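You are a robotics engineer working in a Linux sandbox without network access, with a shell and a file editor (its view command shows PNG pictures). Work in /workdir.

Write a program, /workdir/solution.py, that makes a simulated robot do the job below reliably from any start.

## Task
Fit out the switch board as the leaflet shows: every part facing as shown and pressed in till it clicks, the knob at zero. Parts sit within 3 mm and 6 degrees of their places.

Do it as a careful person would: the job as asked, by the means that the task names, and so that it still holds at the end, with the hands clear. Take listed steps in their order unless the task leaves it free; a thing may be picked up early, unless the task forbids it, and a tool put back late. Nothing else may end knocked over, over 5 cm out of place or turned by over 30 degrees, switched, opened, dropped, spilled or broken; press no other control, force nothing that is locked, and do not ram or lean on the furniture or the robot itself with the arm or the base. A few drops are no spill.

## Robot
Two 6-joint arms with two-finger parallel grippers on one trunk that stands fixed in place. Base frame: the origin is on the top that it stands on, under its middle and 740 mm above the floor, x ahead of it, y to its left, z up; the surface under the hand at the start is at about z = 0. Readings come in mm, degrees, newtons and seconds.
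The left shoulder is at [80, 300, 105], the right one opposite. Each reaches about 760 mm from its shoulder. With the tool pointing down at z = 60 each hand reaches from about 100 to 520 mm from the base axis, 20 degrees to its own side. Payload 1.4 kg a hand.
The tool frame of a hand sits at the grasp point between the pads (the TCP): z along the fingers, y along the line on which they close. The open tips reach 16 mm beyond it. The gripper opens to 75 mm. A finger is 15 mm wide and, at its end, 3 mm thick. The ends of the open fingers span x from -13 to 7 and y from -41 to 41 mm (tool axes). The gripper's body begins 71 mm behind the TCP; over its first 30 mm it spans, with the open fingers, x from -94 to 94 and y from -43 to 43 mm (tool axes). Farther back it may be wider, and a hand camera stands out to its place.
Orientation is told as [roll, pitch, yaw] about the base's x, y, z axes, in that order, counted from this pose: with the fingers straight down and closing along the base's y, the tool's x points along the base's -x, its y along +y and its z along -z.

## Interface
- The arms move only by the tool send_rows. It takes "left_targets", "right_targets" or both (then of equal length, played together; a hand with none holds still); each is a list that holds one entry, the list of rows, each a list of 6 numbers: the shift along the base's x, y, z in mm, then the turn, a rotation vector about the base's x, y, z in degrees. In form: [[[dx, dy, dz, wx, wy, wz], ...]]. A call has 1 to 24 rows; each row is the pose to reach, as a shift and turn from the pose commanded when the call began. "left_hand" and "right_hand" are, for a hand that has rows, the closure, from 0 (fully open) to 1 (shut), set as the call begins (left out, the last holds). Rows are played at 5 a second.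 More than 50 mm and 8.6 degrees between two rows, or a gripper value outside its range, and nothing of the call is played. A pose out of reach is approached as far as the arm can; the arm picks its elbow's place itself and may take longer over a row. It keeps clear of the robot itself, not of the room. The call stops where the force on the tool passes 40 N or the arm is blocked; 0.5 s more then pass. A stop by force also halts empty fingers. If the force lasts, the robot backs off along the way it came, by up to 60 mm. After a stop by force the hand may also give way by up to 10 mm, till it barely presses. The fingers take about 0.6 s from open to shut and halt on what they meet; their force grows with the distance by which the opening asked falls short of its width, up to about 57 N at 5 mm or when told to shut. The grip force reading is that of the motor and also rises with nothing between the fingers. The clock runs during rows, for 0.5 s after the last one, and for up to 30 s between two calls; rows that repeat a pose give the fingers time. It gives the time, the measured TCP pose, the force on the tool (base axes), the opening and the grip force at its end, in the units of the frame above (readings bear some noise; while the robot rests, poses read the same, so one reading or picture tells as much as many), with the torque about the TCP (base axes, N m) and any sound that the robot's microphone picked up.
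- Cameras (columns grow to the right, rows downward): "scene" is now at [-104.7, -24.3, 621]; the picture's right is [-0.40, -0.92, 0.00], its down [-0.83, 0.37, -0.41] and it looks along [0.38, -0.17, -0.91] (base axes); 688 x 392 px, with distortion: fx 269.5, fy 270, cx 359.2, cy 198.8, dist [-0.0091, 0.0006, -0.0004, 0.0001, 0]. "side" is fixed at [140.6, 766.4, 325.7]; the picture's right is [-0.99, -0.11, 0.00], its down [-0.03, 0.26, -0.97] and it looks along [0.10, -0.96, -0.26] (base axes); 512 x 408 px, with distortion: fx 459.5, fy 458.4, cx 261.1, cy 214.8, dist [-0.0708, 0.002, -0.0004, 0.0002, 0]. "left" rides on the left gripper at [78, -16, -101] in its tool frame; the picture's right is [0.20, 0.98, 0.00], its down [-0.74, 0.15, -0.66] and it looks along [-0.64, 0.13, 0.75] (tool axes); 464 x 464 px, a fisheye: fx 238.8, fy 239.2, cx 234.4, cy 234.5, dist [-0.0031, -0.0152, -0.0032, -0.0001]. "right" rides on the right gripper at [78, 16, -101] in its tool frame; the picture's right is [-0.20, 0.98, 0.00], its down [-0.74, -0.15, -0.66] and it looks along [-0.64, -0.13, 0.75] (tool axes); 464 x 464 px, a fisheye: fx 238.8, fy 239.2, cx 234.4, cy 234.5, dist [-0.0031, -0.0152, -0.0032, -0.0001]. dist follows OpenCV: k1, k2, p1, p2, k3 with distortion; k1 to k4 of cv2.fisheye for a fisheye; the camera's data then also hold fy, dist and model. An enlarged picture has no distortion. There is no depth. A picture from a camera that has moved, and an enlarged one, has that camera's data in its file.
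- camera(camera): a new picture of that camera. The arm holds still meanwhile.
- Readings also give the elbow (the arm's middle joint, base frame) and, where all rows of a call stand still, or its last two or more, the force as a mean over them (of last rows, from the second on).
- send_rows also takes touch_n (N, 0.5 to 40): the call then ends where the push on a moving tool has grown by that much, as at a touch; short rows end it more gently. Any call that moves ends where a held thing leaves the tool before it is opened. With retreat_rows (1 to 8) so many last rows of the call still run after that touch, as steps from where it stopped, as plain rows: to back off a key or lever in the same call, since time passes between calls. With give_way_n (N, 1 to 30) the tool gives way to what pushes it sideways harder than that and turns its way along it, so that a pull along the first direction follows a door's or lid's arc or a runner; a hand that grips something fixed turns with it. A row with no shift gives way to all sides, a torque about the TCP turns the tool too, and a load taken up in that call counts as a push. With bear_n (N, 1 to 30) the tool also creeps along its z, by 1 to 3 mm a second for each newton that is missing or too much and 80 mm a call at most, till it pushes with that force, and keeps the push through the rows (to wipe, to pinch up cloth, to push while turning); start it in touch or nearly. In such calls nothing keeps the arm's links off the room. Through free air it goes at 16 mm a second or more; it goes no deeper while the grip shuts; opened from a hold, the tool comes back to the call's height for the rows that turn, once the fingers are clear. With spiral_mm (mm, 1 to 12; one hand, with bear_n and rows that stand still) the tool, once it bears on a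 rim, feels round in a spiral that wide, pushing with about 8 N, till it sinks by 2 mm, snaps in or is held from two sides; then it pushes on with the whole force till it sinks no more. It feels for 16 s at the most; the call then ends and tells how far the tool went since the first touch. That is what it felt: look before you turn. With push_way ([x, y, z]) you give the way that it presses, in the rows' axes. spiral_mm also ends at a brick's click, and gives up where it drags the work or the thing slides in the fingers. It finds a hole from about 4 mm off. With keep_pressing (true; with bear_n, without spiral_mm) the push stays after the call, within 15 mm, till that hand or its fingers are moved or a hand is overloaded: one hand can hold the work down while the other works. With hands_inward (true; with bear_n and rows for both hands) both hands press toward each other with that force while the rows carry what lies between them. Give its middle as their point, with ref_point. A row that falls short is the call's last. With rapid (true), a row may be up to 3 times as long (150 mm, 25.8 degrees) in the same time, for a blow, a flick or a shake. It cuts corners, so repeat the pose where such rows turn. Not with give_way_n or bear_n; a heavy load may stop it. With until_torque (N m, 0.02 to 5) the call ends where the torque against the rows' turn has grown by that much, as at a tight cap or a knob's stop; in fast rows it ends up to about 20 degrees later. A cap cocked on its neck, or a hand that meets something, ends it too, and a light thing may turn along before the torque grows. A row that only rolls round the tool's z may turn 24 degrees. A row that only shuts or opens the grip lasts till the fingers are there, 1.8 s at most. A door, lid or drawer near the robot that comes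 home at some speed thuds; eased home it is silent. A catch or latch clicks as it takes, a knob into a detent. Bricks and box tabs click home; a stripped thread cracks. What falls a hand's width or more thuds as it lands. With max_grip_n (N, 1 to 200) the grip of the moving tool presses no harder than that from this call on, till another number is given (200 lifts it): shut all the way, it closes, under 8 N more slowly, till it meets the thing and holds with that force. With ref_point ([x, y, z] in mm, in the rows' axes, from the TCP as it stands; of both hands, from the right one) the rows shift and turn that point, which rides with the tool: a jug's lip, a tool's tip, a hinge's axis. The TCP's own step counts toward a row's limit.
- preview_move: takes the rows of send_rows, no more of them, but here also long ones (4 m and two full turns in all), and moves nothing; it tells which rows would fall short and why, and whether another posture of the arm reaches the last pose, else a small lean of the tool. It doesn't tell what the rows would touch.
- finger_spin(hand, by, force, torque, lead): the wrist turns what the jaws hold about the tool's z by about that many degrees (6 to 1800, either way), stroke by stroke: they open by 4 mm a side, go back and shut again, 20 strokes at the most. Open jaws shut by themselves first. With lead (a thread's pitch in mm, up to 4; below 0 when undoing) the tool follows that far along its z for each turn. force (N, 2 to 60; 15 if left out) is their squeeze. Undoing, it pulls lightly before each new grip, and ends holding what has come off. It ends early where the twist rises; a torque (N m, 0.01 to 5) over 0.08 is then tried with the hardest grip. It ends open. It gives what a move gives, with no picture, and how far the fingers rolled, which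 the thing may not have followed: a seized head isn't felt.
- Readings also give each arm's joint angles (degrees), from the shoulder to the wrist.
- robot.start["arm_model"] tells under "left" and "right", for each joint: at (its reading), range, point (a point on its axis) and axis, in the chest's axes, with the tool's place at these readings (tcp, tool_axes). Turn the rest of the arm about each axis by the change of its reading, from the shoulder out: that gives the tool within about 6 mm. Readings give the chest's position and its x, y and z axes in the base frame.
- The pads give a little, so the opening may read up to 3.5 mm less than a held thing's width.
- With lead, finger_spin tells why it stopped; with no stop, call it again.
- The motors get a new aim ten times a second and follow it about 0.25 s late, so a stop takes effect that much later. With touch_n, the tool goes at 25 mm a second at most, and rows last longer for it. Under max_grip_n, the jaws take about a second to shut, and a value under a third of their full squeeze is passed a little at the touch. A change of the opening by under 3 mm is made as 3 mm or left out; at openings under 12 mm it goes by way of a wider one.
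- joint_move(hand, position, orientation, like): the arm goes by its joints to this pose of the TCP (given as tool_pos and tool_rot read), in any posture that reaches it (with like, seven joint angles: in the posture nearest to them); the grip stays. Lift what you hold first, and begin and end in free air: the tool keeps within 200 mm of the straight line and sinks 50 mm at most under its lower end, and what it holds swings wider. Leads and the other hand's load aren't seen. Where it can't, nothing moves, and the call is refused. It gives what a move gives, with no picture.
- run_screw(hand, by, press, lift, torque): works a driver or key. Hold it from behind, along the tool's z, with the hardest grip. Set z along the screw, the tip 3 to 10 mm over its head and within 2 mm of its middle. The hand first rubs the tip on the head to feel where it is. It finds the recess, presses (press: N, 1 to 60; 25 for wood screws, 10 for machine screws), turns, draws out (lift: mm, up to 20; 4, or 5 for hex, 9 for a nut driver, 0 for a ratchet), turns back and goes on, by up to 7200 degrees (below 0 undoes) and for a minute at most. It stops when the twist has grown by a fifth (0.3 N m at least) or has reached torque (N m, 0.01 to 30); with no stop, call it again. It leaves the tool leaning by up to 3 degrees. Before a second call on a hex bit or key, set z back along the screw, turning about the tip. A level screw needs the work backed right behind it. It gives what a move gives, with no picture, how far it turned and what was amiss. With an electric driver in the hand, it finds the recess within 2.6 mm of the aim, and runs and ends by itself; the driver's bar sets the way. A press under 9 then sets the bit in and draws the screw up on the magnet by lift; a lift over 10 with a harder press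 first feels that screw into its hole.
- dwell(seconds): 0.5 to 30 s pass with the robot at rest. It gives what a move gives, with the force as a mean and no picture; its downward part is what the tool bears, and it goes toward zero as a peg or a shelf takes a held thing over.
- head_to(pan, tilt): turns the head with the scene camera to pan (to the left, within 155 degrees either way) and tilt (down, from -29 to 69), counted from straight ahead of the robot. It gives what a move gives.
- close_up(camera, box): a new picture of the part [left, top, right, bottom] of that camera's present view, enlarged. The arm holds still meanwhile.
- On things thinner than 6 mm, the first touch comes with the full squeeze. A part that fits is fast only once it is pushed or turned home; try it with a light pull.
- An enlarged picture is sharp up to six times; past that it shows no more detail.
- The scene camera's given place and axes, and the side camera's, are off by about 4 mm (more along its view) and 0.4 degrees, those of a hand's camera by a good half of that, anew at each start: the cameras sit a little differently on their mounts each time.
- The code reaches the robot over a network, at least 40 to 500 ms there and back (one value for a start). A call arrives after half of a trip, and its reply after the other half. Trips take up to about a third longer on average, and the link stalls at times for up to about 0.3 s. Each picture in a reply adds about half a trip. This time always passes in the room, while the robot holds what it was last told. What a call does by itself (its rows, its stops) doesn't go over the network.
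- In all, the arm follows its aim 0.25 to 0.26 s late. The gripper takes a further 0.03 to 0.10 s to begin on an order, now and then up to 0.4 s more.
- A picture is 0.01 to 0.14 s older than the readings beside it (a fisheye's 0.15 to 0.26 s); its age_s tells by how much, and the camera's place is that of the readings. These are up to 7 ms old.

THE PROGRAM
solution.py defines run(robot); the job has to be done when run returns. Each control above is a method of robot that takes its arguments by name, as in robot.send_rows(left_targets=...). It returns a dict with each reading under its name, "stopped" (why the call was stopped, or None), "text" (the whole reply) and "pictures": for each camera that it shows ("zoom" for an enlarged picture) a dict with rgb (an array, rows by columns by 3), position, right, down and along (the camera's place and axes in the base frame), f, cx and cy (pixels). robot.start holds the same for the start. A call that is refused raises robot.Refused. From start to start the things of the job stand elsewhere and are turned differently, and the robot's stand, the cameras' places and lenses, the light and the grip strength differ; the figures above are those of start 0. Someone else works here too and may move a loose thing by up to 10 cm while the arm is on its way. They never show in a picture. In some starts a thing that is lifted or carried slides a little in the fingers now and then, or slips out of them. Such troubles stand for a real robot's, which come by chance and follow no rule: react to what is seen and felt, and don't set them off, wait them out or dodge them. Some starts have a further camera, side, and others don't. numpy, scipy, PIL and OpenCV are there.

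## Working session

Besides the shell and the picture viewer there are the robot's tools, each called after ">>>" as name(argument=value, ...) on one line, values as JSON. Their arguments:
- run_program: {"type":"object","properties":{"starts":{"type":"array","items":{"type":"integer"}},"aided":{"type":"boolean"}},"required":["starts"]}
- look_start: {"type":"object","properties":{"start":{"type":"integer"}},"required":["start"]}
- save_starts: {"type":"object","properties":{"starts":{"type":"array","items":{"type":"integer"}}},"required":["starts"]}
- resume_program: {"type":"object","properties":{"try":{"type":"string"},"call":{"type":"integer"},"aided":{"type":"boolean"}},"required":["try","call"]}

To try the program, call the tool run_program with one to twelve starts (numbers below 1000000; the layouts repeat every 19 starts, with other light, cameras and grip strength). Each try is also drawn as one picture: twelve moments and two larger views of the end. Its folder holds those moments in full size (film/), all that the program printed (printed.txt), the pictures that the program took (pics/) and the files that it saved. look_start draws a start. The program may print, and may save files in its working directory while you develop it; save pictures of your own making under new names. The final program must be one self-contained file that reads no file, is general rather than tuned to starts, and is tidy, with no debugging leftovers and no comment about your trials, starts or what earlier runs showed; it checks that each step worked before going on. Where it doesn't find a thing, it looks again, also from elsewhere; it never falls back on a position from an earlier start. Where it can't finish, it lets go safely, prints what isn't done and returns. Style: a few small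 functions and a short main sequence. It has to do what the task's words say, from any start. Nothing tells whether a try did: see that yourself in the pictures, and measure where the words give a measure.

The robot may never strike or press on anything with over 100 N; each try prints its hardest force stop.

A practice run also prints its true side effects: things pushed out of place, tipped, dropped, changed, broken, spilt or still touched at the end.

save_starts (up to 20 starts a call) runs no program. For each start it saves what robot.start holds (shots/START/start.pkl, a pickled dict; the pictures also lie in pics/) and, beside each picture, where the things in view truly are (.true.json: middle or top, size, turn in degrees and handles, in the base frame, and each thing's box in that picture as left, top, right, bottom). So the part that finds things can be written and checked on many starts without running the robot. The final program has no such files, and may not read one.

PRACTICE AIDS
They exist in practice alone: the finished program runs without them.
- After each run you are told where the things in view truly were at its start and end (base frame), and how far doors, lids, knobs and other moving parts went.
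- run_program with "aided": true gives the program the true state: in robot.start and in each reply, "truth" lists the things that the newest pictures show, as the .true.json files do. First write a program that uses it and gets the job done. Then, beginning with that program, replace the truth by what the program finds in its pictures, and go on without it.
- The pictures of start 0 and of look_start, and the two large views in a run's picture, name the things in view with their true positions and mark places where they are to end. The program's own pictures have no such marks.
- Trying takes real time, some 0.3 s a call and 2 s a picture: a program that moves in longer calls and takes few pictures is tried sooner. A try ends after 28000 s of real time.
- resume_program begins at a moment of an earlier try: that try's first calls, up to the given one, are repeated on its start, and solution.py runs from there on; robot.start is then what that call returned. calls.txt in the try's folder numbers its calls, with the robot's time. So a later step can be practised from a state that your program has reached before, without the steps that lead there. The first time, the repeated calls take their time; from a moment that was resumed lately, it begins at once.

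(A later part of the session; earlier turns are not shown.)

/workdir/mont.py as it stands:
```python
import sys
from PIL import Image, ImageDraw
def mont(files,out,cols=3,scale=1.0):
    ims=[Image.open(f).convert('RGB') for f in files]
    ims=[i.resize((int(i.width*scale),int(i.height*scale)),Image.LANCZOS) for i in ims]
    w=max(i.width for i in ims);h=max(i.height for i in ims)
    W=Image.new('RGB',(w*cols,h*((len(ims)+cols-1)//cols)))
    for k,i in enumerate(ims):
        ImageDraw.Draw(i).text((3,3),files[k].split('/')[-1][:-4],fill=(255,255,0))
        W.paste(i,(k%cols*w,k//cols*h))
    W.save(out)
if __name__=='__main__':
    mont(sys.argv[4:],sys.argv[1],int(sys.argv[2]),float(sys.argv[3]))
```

View /workdir/pics/m1.png

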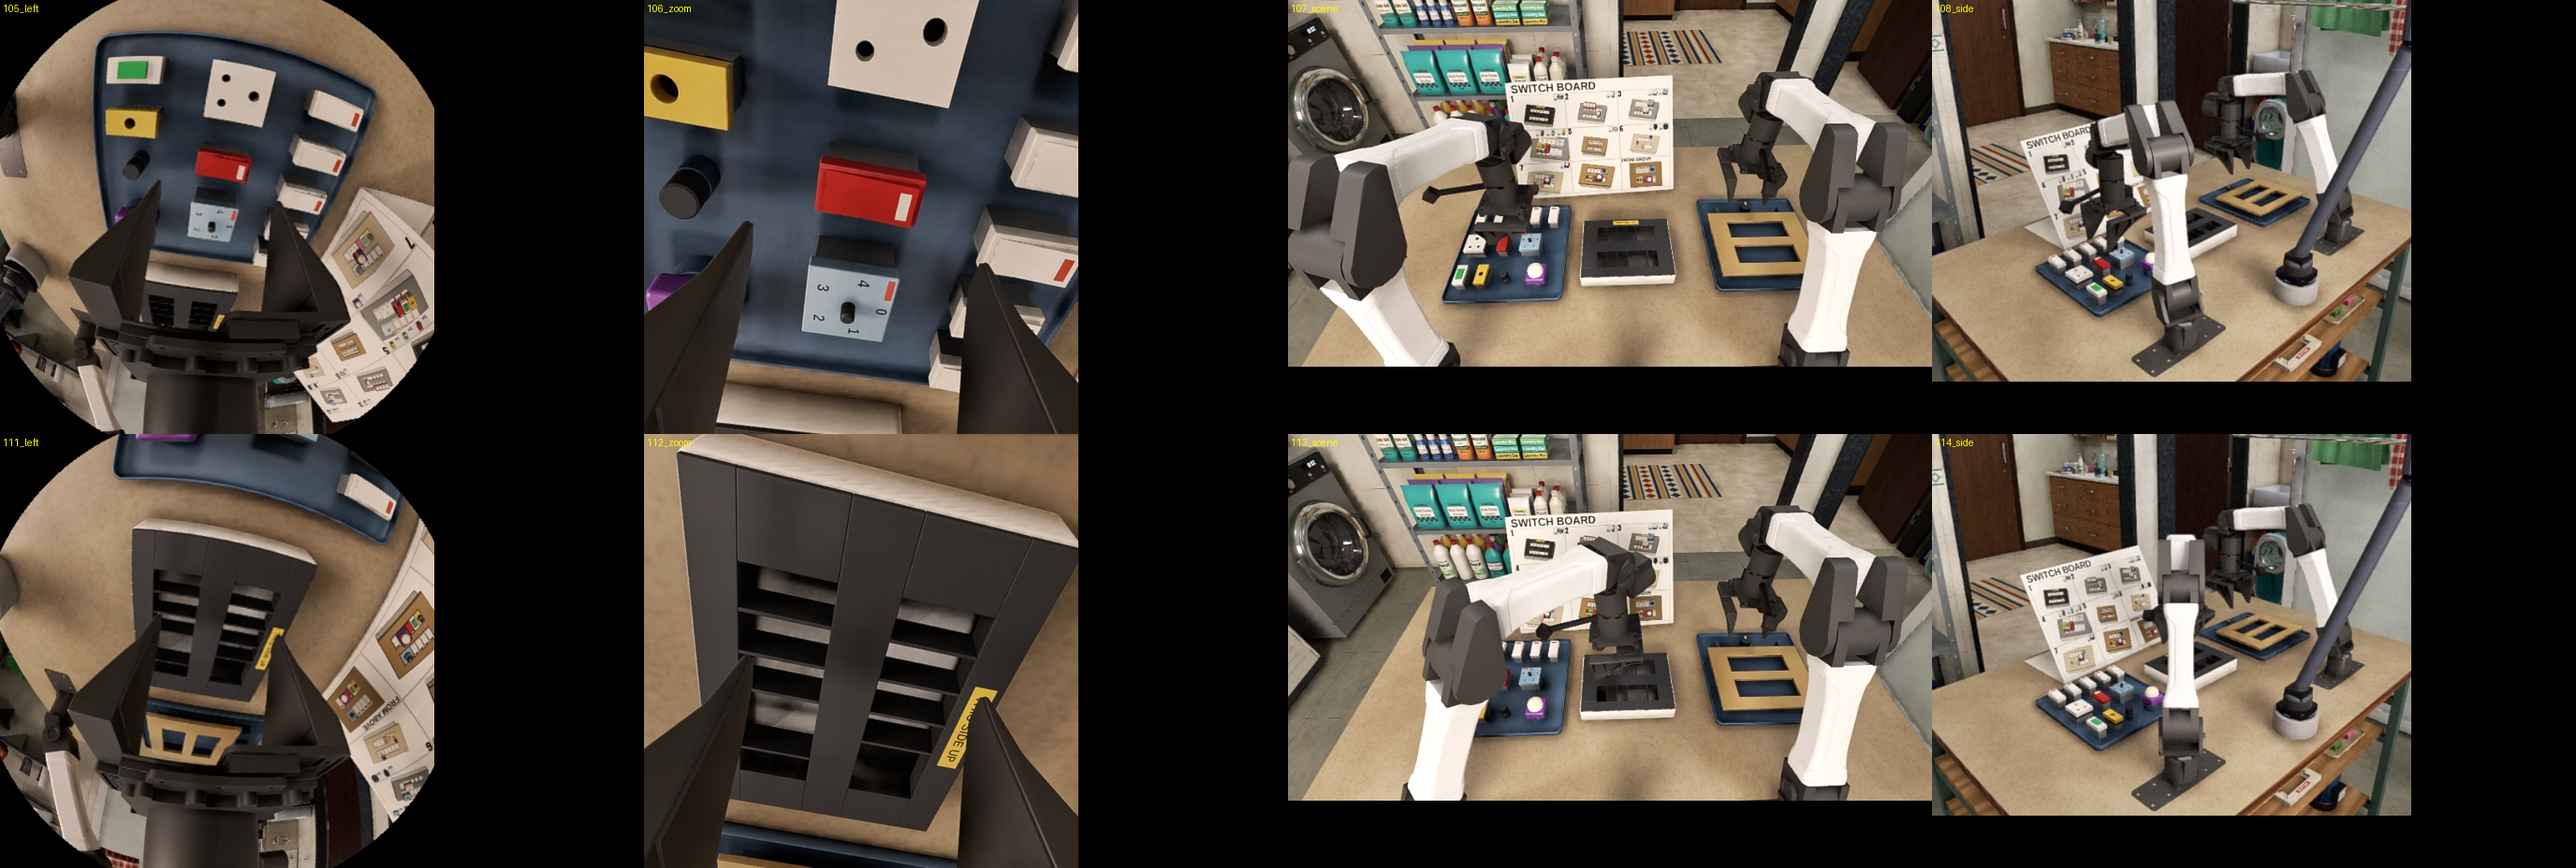

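```bash
cd /workdir; cat > dev.py <<'EOF'
import json,numpy as np,cv2
from PIL import Image
def load(path):
    p=json.load(open(path+'.json'))
    p={k:(np.array(v,float) if isinstance(v,list) else v) for k,v in p.items()}
    p['rgb']=np.array(Image.open(path+'.png').convert('RGB'))
    return p
def proj(p,P):
    d=np.asarray(P,float)-p['position']
    x,y,z=d@p['right'],d@p['down'],d@p['along']
    return np.stack([p['cx']+p['f']*x/z,p['cy']+p.get('fy',p['f'])*y/z],-1)
def rect(p,x0,x1,y0,y1,z,s=5,gamma=1.0,grid=10):
    xs=np.arange(x1,x0,-1/s); ys=np.arange(y1,y0,-1/s)
    X,Y=np.meshgrid(xs,ys,indexing='ij')
    uv=proj(p,np.stack([X,Y,np.full_like(X,z)],-1)).astype(np.float32)
    im=cv2.remap(p['rgb'],uv[...,0],uv[...,1],cv2.INTER_CUBIC)
    im=(255*(im/255.)**gamma).astype(np.uint8)
    for x in np.arange(np.ceil(x0/grid)*grid,x1,grid):
        v=int((x1-x)*s); cv2.line(im,(0,v),(8,v),(255,255,0)); cv2.putText(im,str(int(x)),(10,v+4),0,0.35,(255,255,0))
    for y in np.arange(np.ceil(y0/grid)*grid,y1,grid):
        u=int((y1-y)*s); cv2.line(im,(u,0),(u,8),(255,255,0)); cv2.putText(im,str(int(y)),(u-10,20),0,0.35,(255,255,0))
    return im
EOF
cat > solution.py <<'EOF'
import numpy as np
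from scipy.spatial.transform import Rotation as Rot
R0=np.diag([-1.,1,-1])
def pose(r,h):
    return np.array(r[h+'_tool_pos']), Rot.from_euler('xyz',r[h+'_tool_rot'],degrees=True).as_matrix()@R0
def run(robot):
    r=robot.start
    def rel(h,d,w=(0,0,0),n=None,hold=0,**k):
        d=np.array(d,float);w=np.array(w,float)
        n=n or int(max(1,np.ceil(np.linalg.norm(d)/30),np.ceil(np.linalg.norm(w)/8)))
        rows=[list(np.r_[d,w]*(i+1)/n) for i in range(n)]
        rows+= [rows[-1]]*hold
        return robot.send_rows(**{h+'_targets':[rows]},**k)
    def goto(h,p,yaw,tilt=0):
        nonlocal r
        for i in range(2):
            P,R=pose(r,h)
            Rt=Rot.from_euler('z',yaw,degrees=True).as_matrix()@Rot.from_euler('y',-tilt,degrees=True).as_matrix()@R0
            r=rel(h,np.array(p)-P,Rot.from_matrix(Rt@R.T).as_rotvec(degrees=True),hold=1)
        print(h,r[h+'_tool_pos'],r[h+'_tool_rot'],r[h+'_joint angles'])
    def zoom(cam,P,half):
        p=robot.camera(camera=cam)['pictures'][cam]
        for Q in P:
            d=np.array(Q)-p['position']; x,y,z=d@p['right'],d@p['down'],d@p['along']
            if cam=='scene' or cam=='side':
                u,v=p['cx']+p['f']*x/z,p['cy']+p['f']*y/z
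                robot.close_up(camera=cam,box=[u-half,v-half*.57,u+half,v+half*.57])
            else:
                rr=np.hypot(x,y); th=np.arctan2(rr,z); u,v=p['cx']+p['f']*th*x/rr,p['cy']+p['f']*th*y/rr
                q=robot.close_up(camera=cam,box=[u-half,v-half,u+half,v+half])
                print(q['text'],[u-half,v-half,u+half,v+half],{k:q['pictures']['zoom'][k] for k in ('f','cx','cy')})
    goto('left',[340,260,150],-90)
    goto('left',[330,30,100],-90,0)
    zoom('left',[[340,10,38],[305,10,38]],60)
    goto('left',[300,30,100],0,0)
    zoom('left',[[340,10,38]],100)
    goto('left',[300,260,150],-90)
    goto('left',[360,380,90],-90,25)
    zoom('left',[[360,325,20],[440,333,20],[280,335,20]],50)
    goto('left',[300,260,150],0)
    goto('left',[230,260,90],0,25)
    zoom('left',[[280,291,20],[280,245,20],[280,175,20],[360,201,20]],45)
    goto('left',[260,400,150],-30)
    goto('right',[440,-334,80],0,0)
    zoom('right',[[465,-334,20]],40)
    goto('right',[440,-334,120],0,0)
    goto('right',[340,-334,130],90,0)
    zoom('right',[[347,-334,20]],150)
    goto('right',[260,-500,150],0,0)
    zoom('scene',[[347,-334,20],[340,-20,20]],70)
    zoom('side',[[360,263,20],[280,220,20],[347,-334,20],[340,-20,20]],45)
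EOF
```

```text
(no output)
```

>>> run_program(starts=[7])

```text
start 7: the program ran to its end; ended at 54 s after 50 calls; force stops 0; side effects: none; picture: runs/005_start7/film.png
truly, at the start (base frame, mm): surface box middle [340.0, -20.0, 19.0], turned -90.0 degrees; switch module middle [440.0, 333.0, 23.0], turned -90.0 degrees; switch module middle [440.0, 289.0, 23.0], turned -90.0 degrees; switch module middle [440.0, 245.0, 23.0], turned -90.0 degrees; switch module middle [440.0, 201.0, 23.0], turned -90.0 degrees; switch module middle [440.0, 157.0, 23.0], turned -90.0 degrees; fan regulator module middle [360.0, 201.0, 26.0], turned -90.0 degrees; socket module middle [360.0, 325.0, 21.0], turned -90.0 degrees; fuse module middle [280.0, 291.0, 21.0], turned -90.0 degrees; pilot lamp module middle [280.0, 335.0, 22.0], turned -90.0 degrees; geyser switch module middle [360.0, 263.0, 23.0], turned -90.0 degrees; cover plate middle [347.0, -334.0, 28.0], turned -91.0 degrees; regulator knob middle [465.0, -335.0, 13.0], turned -91.0 degrees; fuse carrier middle [280.0, 245.0, 21.0], turned -90.0 degrees; night lamp middle [280.0, 175.0, 32.0], turned -90.0 degrees; module tray middle [360.0, 245.0, 11.0], turned -90.0 degrees
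truly, at the end (base frame, mm): surface box middle [340.0, -20.0, 19.0], turned -90.0 degrees; switch module middle [440.0, 333.0, 23.0], turned -90.0 degrees; switch module middle [440.0, 289.0, 23.0], turned -90.0 degrees; switch module middle [440.0, 245.0, 23.0], turned -90.0 degrees; switch module middle [440.0, 201.0, 23.0], turned -90.0 degrees; switch module middle [440.0, 157.0, 23.0], turned -90.0 degrees; fan regulator module middle [360.0, 201.0, 26.0], turned -90.0 degrees; socket module middle [360.0, 325.0, 21.0], turned -90.0 degrees; fuse module middle [280.0, 291.0, 21.0], turned -90.0 degrees; pilot lamp module middle [280.0, 335.0, 22.0], turned -90.0 degrees; geyser switch module middle [360.0, 263.0, 23.0], turned -90.0 degrees; cover plate middle [347.0, -334.0, 28.0], turned -91.0 degrees; regulator knob middle [465.0, -335.0, 13.0], turned -91.0 degrees; fuse carrier middle [280.0, 245.0, 21.0], turned -90.0 degrees; night lamp middle [280.0, 175.0, 32.0], turned -90.0 degrees; module tray middle [360.0, 245.0, 11.0], turned -90.0 degrees
ts own [np.float64(175.5705492754047), np.float64(127.75263485701919), np.float64(275.5705492754047), np.float64(227.7526348570192)] {'f': 1003.5, 'cx': 273.6, 'cy': 491.8}
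3.76 times; it has an f, cx and cy of its own [np.float64(261.15118894195126), np.float64(138.96563557064175), np.float64(361.15118894195126), np.float64(238.96563557064175)] {'f': 897.2, 'cx': -101.4, 'cy': 435.0}
3.18 times; it has an f, cx and cy of its own [np.float64(87.47334020383573), np.float64(108.94016596048681), np.float64(187.47334020383573), np.float64(208.9401659604868)] {'f': 760.2, 'cx': 615.8, 'cy': 536.0}
left [299.5, 257.9, 151.9] [0.0, -0.3, 0.4] [8.4, 3.1, 0.0, 95.3, 81.4, 90.0, 8.8]
left [232.1, 259.8, 90.8] [-0.1, -25.3, 0.2] [15.9, -36.3, 0.0, 137.9, 53.9, 96.7, 14.6]
4.60 times; it has an f, cx and cy of its own [np.float64(221.78140021112915), np.float64(133.61052212694716), np.float64(311.78140021112915), np.float64(223.61052212694716)] {'f': 1099.0, 'cx': 65.2, 'cy': 514.1}
4.54 times; it has an f, cx and cy of its own [np.float64(169.81751686384362), np.float64(123.61140584192884), np.float64(259.8175168638436), np.float64(213.61140584192884)] {'f': 1084.7, 'cx': 332.3, 'cy': 558.9}
3.55 times; it has an f, cx and cy of its own [np.float64(91.33474586577529), np.float64(112.33921211965264), np.float64(181.3347458657753), np.float64(202.33921211965264)] {'f': 847.8, 'cx': 657.0, 'cy': 570.3}
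4.49 times; it has an f, cx and cy of its own [np.float64(123.90098645774842), np.float64(161.27071581560313), np.float64(213.90098645774842), np.float64(251.27071581560313)] {'f': 1072.0, 'cx': 556.0, 'cy': 374.9}
left [259.7, 399.6, 150.7] [0.1, -0.1, -30.6] [-18.0, -4.7, 0.0, 103.3, 81.3, 90.0, -48.6]
right [440.8, -333.0, 82.3] [0.3, -0.1, 0.2] [-4.5, 35.5, 0.0, 67.6, 76.8, 89.7, -4.7]
5.54 times; it has an f, cx and cy of its own [np.float64(198.66734493675375), np.float64(158.29180743867224), np.float64(278.66734493675375), np.float64(238.29180743867224)] {'f': 1323.0, 'cx': 206.7, 'cy': 442.0}
right [440.2, -334.0, 121.1] [-0.1, -0.5, 0.2] [-4.5, 36.0, 0.0, 57.9, 85.6, 90.1, -4.7]
right [341.4, -337.2, 126.8] [-0.1, 0.6, 90.2] [1.8, 1.9, 0.0, 102.3, 75.7, 90.6, -88.4]
0.45 times; it has an f, cx and cy of its own [np.float64(79.78908865619738), np.float64(6.243823722473223), np.float64(379.78908865619735), np.float64(306.2438237224732)] {'f': 108.2, 'cx': 231.8, 'cy': 231.8}
right [260.6, -499.8, 150.0] [-0.3, -0.1, -0.1] [-39.1, 9.5, 0.0, 88.6, 81.6, 90.2, -39.0]
```

```bash
cd /workdir; d=$(ls -d runs/* | tail -1); ls $d/pics/*.png | xargs -n1 basename | tr '\n' ' '; python3 mont.py pics/m1.png 4 1 $(ls $d/pics/*zoom.png | head -12); python3 mont.py pics/m2.png 3 1 $(ls $d/pics/*zoom.png | tail -6)
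```

```text
000_left.png 000_right.png 000_scene.png 000_side.png 006_left.png 007_zoom.png 008_zoom.png 012_left.png 013_zoom.png 019_left.png 020_zoom.png 021_zoom.png 023_zoom.png 029_left.png 030_zoom.png 031_zoom.png 032_zoom.png 033_zoom.png 039_right.png 040_zoom.png 047_right.png 048_zoom.png 052_scene.png 053_zoom.png 054_zoom.png 055_side.png 056_zoom.png 057_zoom.png 058_zoom.png 059_zoom.png 
```

View /workdir/pics/m1.png

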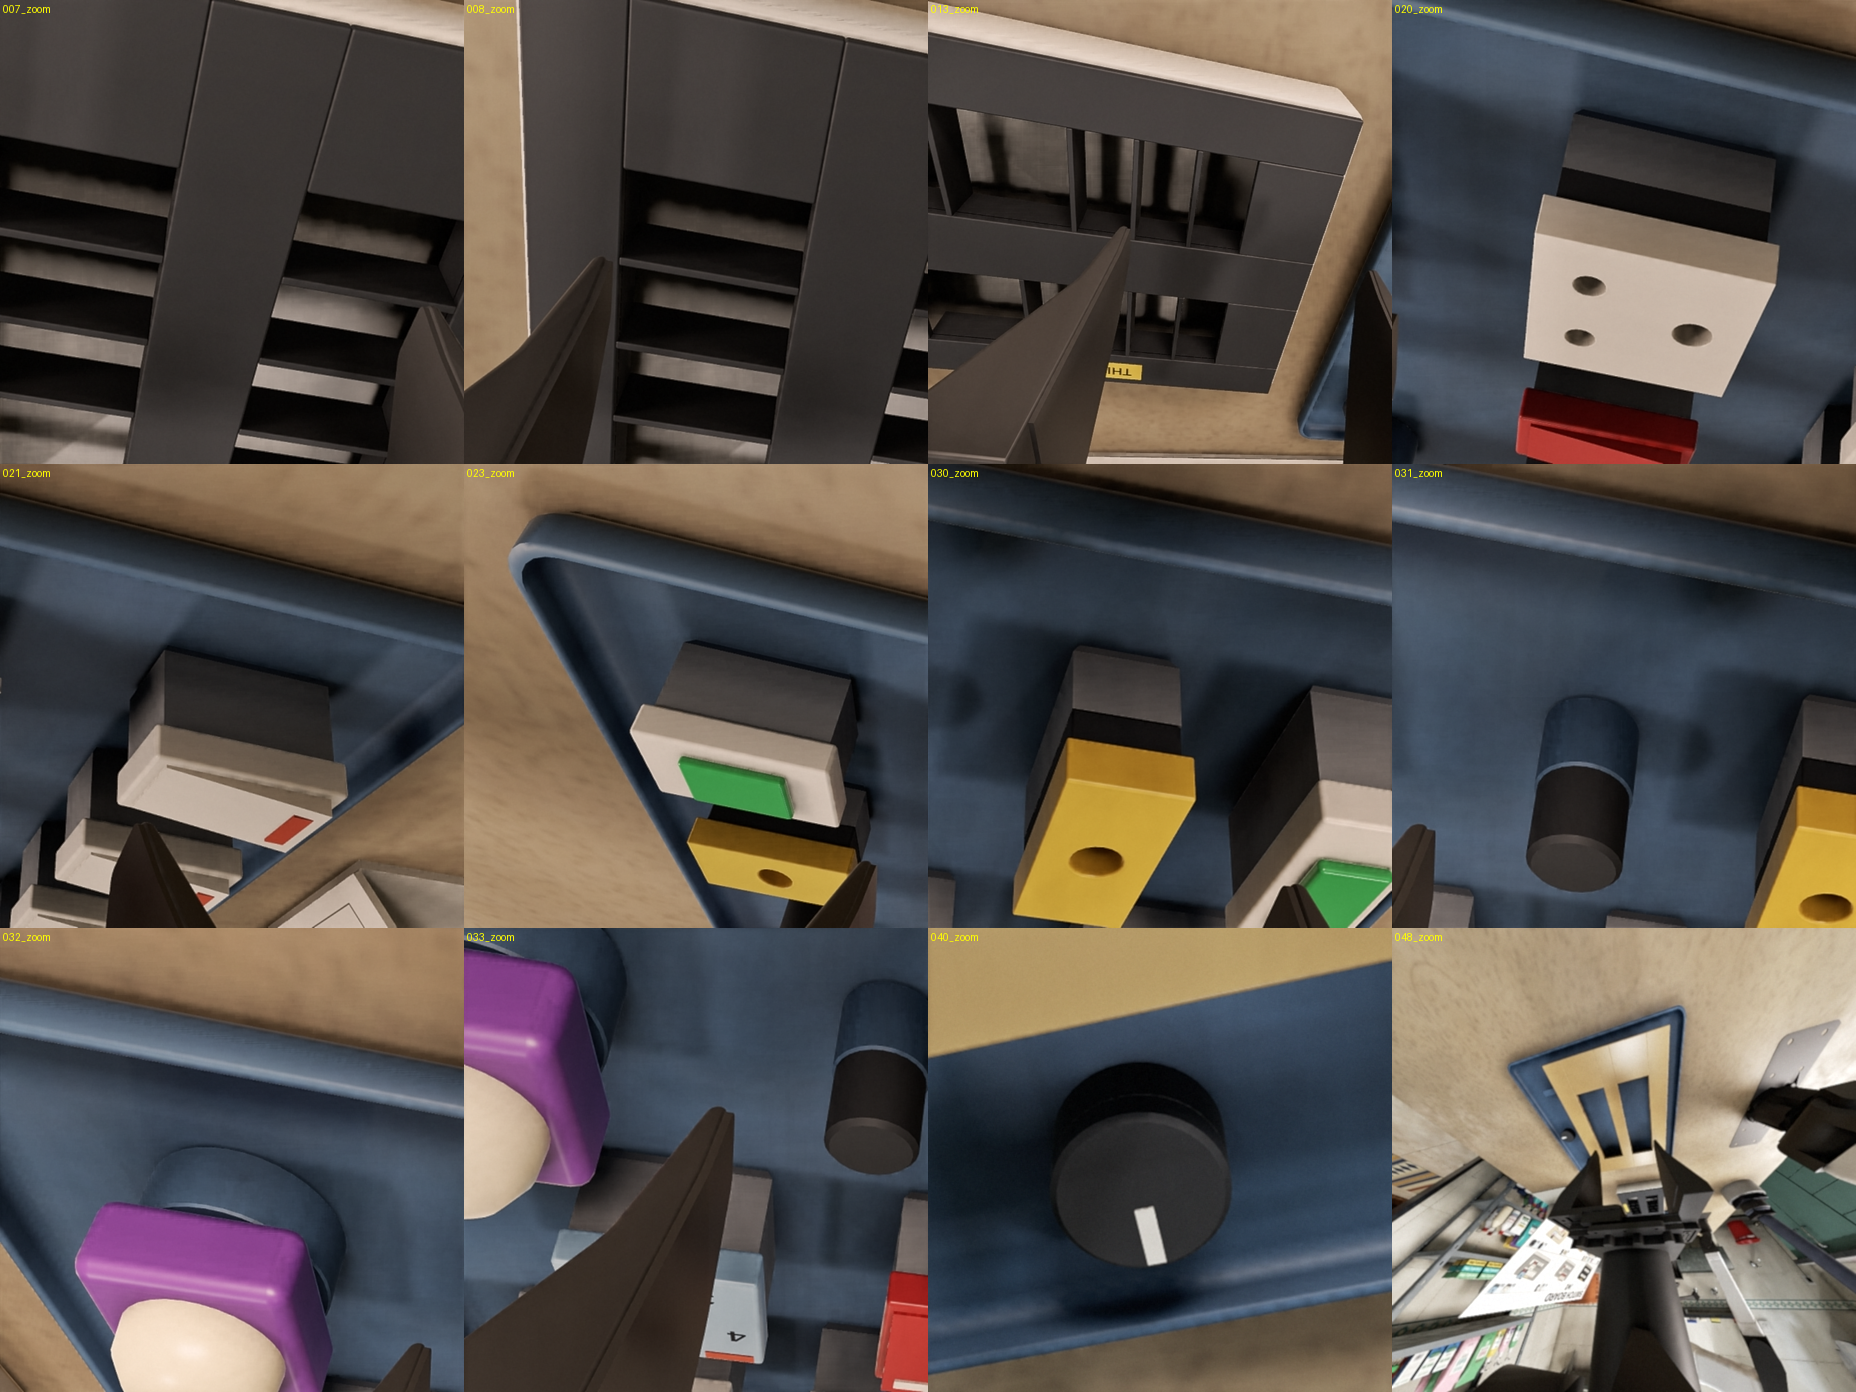

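View /workdir/pics/m2.png

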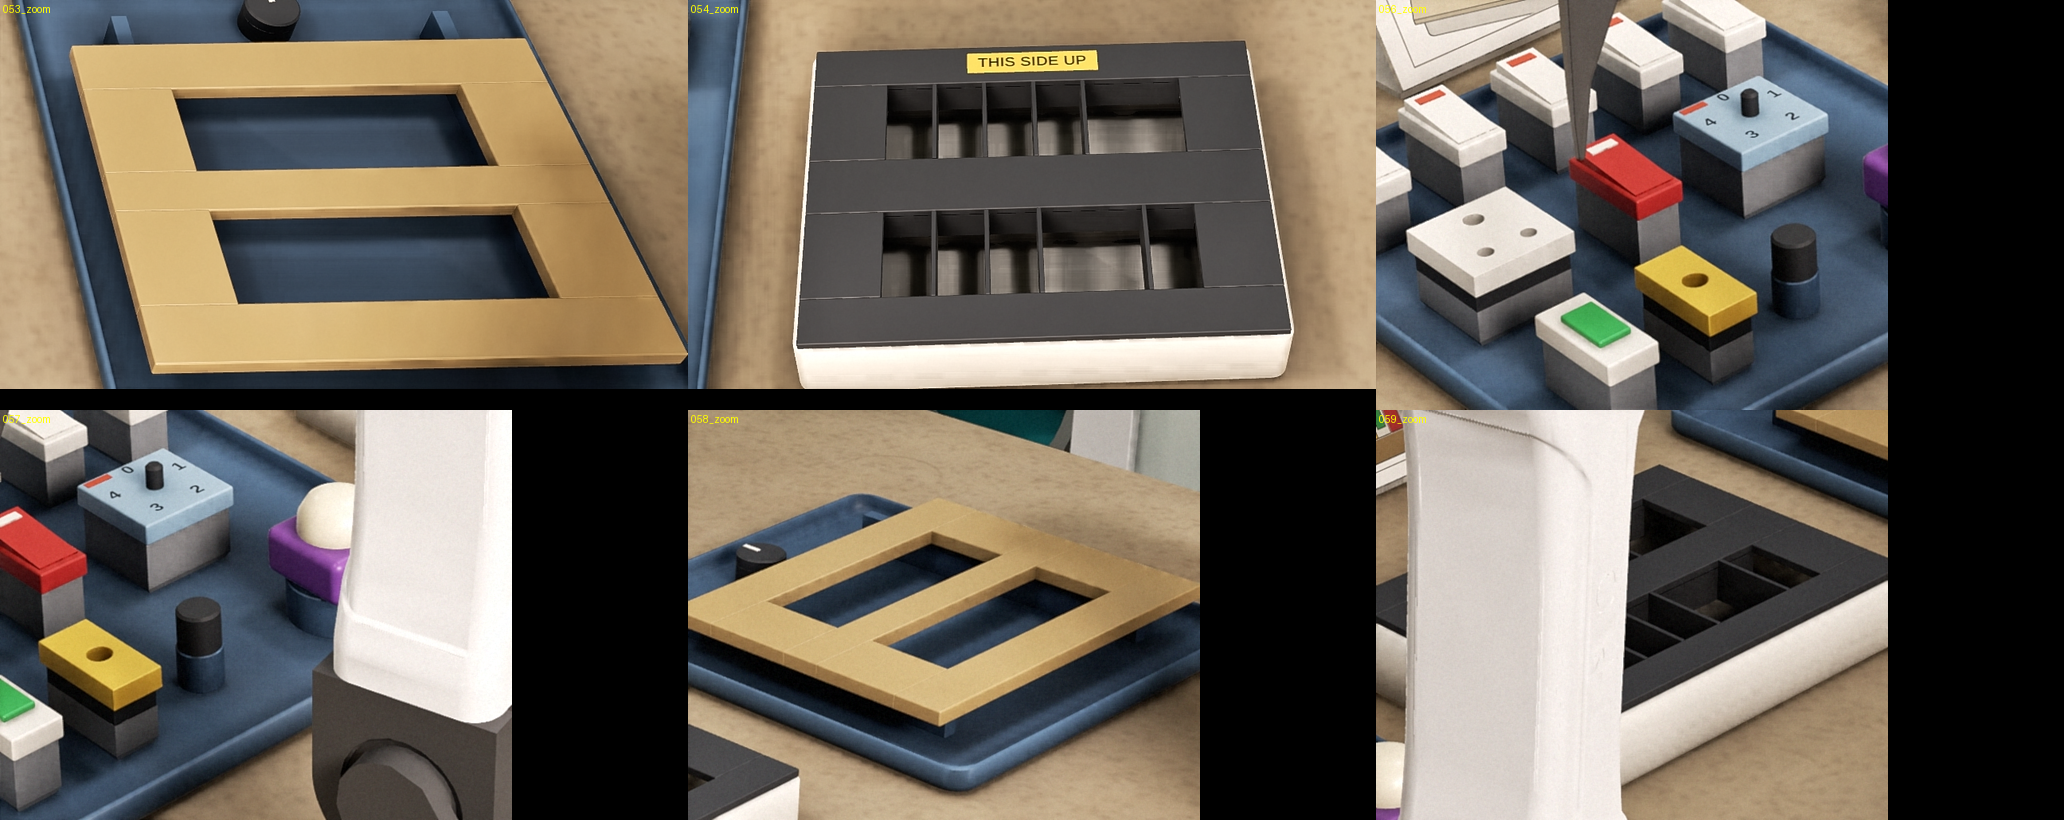

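```bash
cd /workdir; cat > /tmp/a.py <<'EOF'
import sys; sys.path.insert(0,'/workdir')
from dev import *
a=rect(load('runs/005_start7/pics/054_zoom'),255,425,-135,95,38,s=4,gamma=0.6)
b=rect(load('runs/005_start7/pics/053_zoom'),255,445,-455,-215,32,s=4,gamma=1)
H=max(a.shape[0],b.shape[0])
Image.fromarray(np.hstack([np.pad(a,((0,H-a.shape[0]),(0,0),(0,0))),b])).save('pics/m1.png')
EOF
python3 /tmp/a.py
```

```text
(no output)
```

View /workdir/pics/m1.png

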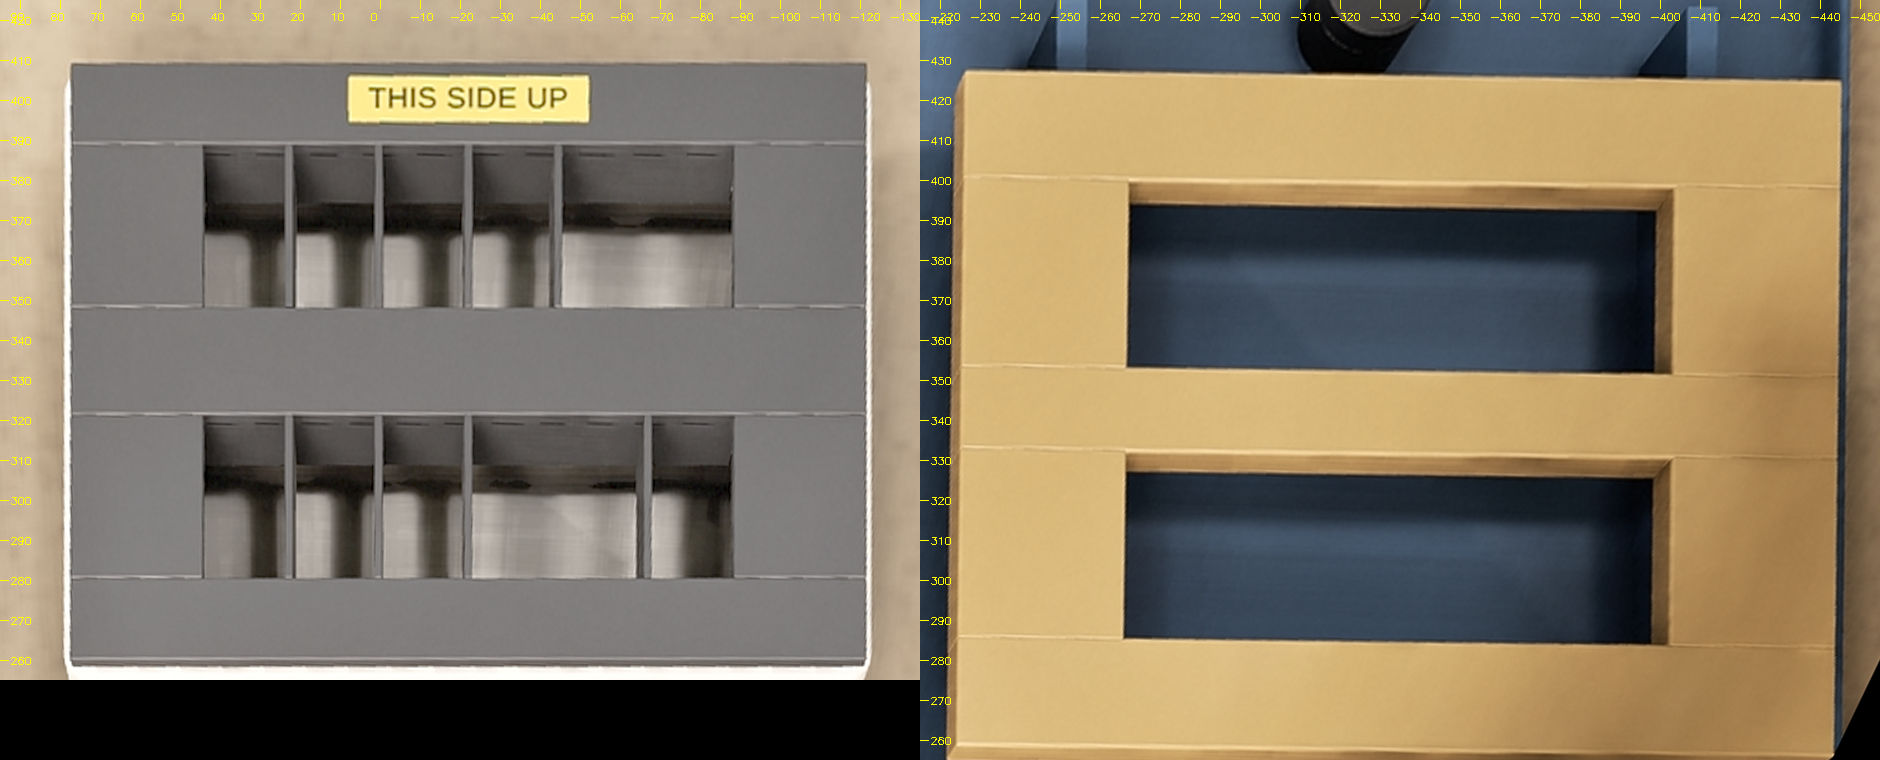

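```bash
cd /workdir; cat > /tmp/k.py <<'EOF'
import pickle,json,numpy as np
from scipy.spatial.transform import Rotation as Rot
R0=np.diag([-1.,1,-1])
st=pickle.load(open('/workdir/shots/7/start.pkl','rb'))
J=[0,1,3,4,5,6]
class Arm:
    def __init__(s,h):
        m=st['arm_model'][h]
        s.q0=np.radians(m['at'])[J]; s.pt=np.array(m['point'])[J]+st['chest position']; s.ax=np.array(m['axis'])[J]
        s.ax/=np.linalg.norm(s.ax,axis=1)[:,None]
        s.rng=np.radians(m['range'])[J]
        s.T0=np.eye(4); s.T0[:3,:3]=np.array(m['tool_axes']).T; s.T0[:3,3]=np.array(m['tcp'])+st['chest position']
    def fk(s,q):
        T=np.eye(4); Jm=[]
        for a,p,d in zip(s.ax,s.pt,q-s.q0):
            Jm.append((T[:3,:3]@a,T[:3,:3]@p+T[:3,3]))
            R=Rot.from_rotvec(a*d).as_matrix(); E=np.eye(4); E[:3,:3]=R; E[:3,3]=p-R@p; T=T@E
        T=T@s.T0
        return T,np.array([np.r_[np.cross(a,T[:3,3]-p),a] for a,p in Jm]).T
    def ik(s,P,R):
        q=s.q0.copy()
        for i in range(60):
            T,Jm=s.fk(q)
            e=np.r_[P-T[:3,3],200*Rot.from_matrix(R@T[:3,:3].T).as_rotvec()]
            if np.abs(e).max()<.05: return q
            Jm[3:]*=200
            d=np.linalg.solve(Jm.T@Jm+25*np.eye(6),Jm.T@e); d*=min(1,.4/np.abs(d).max())
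            q=np.clip(q+d,s.rng[:,0],s.rng[:,1])
        return None
A={h:Arm(h) for h in('left','right')}
def margin(h,P,yaw,tilt):
    R=Rot.from_euler('z',yaw,degrees=True).as_matrix()@Rot.from_euler('y',-tilt,degrees=True).as_matrix()@R0
    m=99
    for dz in (0,45):
        q=A[h].ik(np.array(P)+[0,0,dz],R)
        if q is None: return -1
        m=min(m,np.degrees(np.minimum(q-A[h].rng[:,0],A[h].rng[:,1]-q)).min())
    return m
if __name__=='__main__':
  for h,q,p in (('left',[45.7, 28.7, 0.0, 70.2, 75.0, 83.3, -44.3],[341.9, 26.8, 113.3,-0.5, -9.0, -90.3]),('left',[15.9, -36.3, 0.0, 137.9, 53.9, 96.7, 14.6],[232.1, 259.8, 90.8,-0.1, -25.3, 0.2]),('right',[1.8, 1.9, 0.0, 102.3, 75.7, 90.6, -88.4],[341.4, -337.2, 126.8,-0.1, 0.6, 90.2])):
    T,_=A[h].fk(np.radians(q)[J]); print(T[:3,3].round(1),Rot.from_matrix(T[:3,:3]@R0).as_euler('xyz',degrees=True).round(1),p)
  for s in range(19):
    t=json.load(open(f'/workdir/shots/{s}/pics/000_scene.true.json'))['things']
    b=t[0]; a=np.radians(b['yaw']); Rm=np.array([[np.cos(a),-np.sin(a)],[np.sin(a),np.cos(a)]])
    out=[]
    for x,y in ((-56,34),(11,34),(45,34),(-56,-34),(22,-34),(56,-34)):
        P=np.r_[b['centre'][:2]+Rm@[x,y],60]
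        o=''
        for h,yaw in (('left',0),('right',180),('right',90)):
            ok=[tl for tl in range(0,41,5) if margin(h,P,b['yaw']+yaw,tl)>5][:1]
            o+=('%2d'%ok[0] if ok else '--')+' '
        out.append(o)
    print('%2d'%s,b['centre'][:2],'|'.join(out))
EOF
python3 /tmp/k.py
```

```text
[342.2  26.9 113.2] [ -0.5  -9.  -90.3] [341.9, 26.8, 113.3, -0.5, -9.0, -90.3]
[232.3 259.8  90.8] [ -0.1 -25.3   0.2] [232.1, 259.8, 90.8, -0.1, -25.3, 0.2]
[ 341.5 -336.8  127.1] [-0.1  0.6 90.2] [341.4, -337.2, 126.8, -0.1, 0.6, 90.2]
 0 [304.0, -138.0] 15  0  0 |30  0  0 |35  0  0 |10  0  0 |20  0  0 |30  0  0 
 1 [340.0, -20.0]  5 15 15 |15  5  5 |20  0  0 | 0  5  5 | 5  0  0 |10  0  0 
 2 [385.0, -76.0] 10  5 10 |20  0 10 |30  0 10 |10  0  0 |25  0  0 |30  0  0 
 3 [356.0, 5.0]  5 20 20 |10 10 10 |15  5  5 | 0 10 10 | 5  0  0 |10  0  0 
 4 [290.0, 30.0]  0 15 15 | 0  5  5 | 5  0  0 | 0 10 10 | 0  0  0 | 0  0  0 
 5 [311.0, -135.0] 15  0  0 |30  0  0 |35  0  0 |10  0  0 |20  0  0 |30  0  0 
 6 [374.0, -118.0] 20  5  5 |35  0  0 |40  0  0 |15  0  0 |25  0  0 |30  0  0 
 7 [340.0, -20.0]  5 15 15 |15  5  5 |20  0  0 | 0  5  5 | 5  0  0 |10  0  0 
 8 [396.0, 26.0] 10 30 30 |15 20 20 |20 15 15 | 0 20 25 | 5 10 10 |10  5  5 
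 9 [340.0, 30.0]  0 20 25 | 5 10 10 |10  5  5 | 0 15 15 | 0  0  0 | 5  0  0 
10 [319.0, -191.0] 25  0  0 |40  0  0 |--  0  0 |20  0  0 |35  0  0 |40  0  0 
11 [333.0, -3.0]  0 15 15 |10  5  5 |15  0  0 | 0 10 10 | 5  0  0 |10  0  0 
12 [369.0, -48.0] 20 15 15 |25  5  5 |30  0  0 | 5 10  5 |15  0  0 |15  0  0 
13 [340.0, -120.0] 20  0  0 |30  0  0 |35  0  0 |10  0  0 |20  0  0 |30  0  0 
14 [358.0, -37.0] 10 15 15 |20  5  5 |25  0  0 | 0  5  5 |10  0  0 |15  0  0 
15 [349.0, 24.0]  0 20 25 |10 10 10 |15  5  5 | 0 15 15 | 0  5  0 | 5  0  0 
16 [342.0, -72.0] 10  5  5 |20  0  0 |25  0  0 | 5  0  0 |15  0  0 |20  0  0 
17 [360.0, -122.0] 20  5  5 |35  0  0 |40  0  0 |10  0  0 |25  0  0 |30  0  0 
18 [381.0, -61.0] 15 15 15 |25  5  5 |30  0  5 | 5  5  5 |15  0  0 |25  0  0 
```

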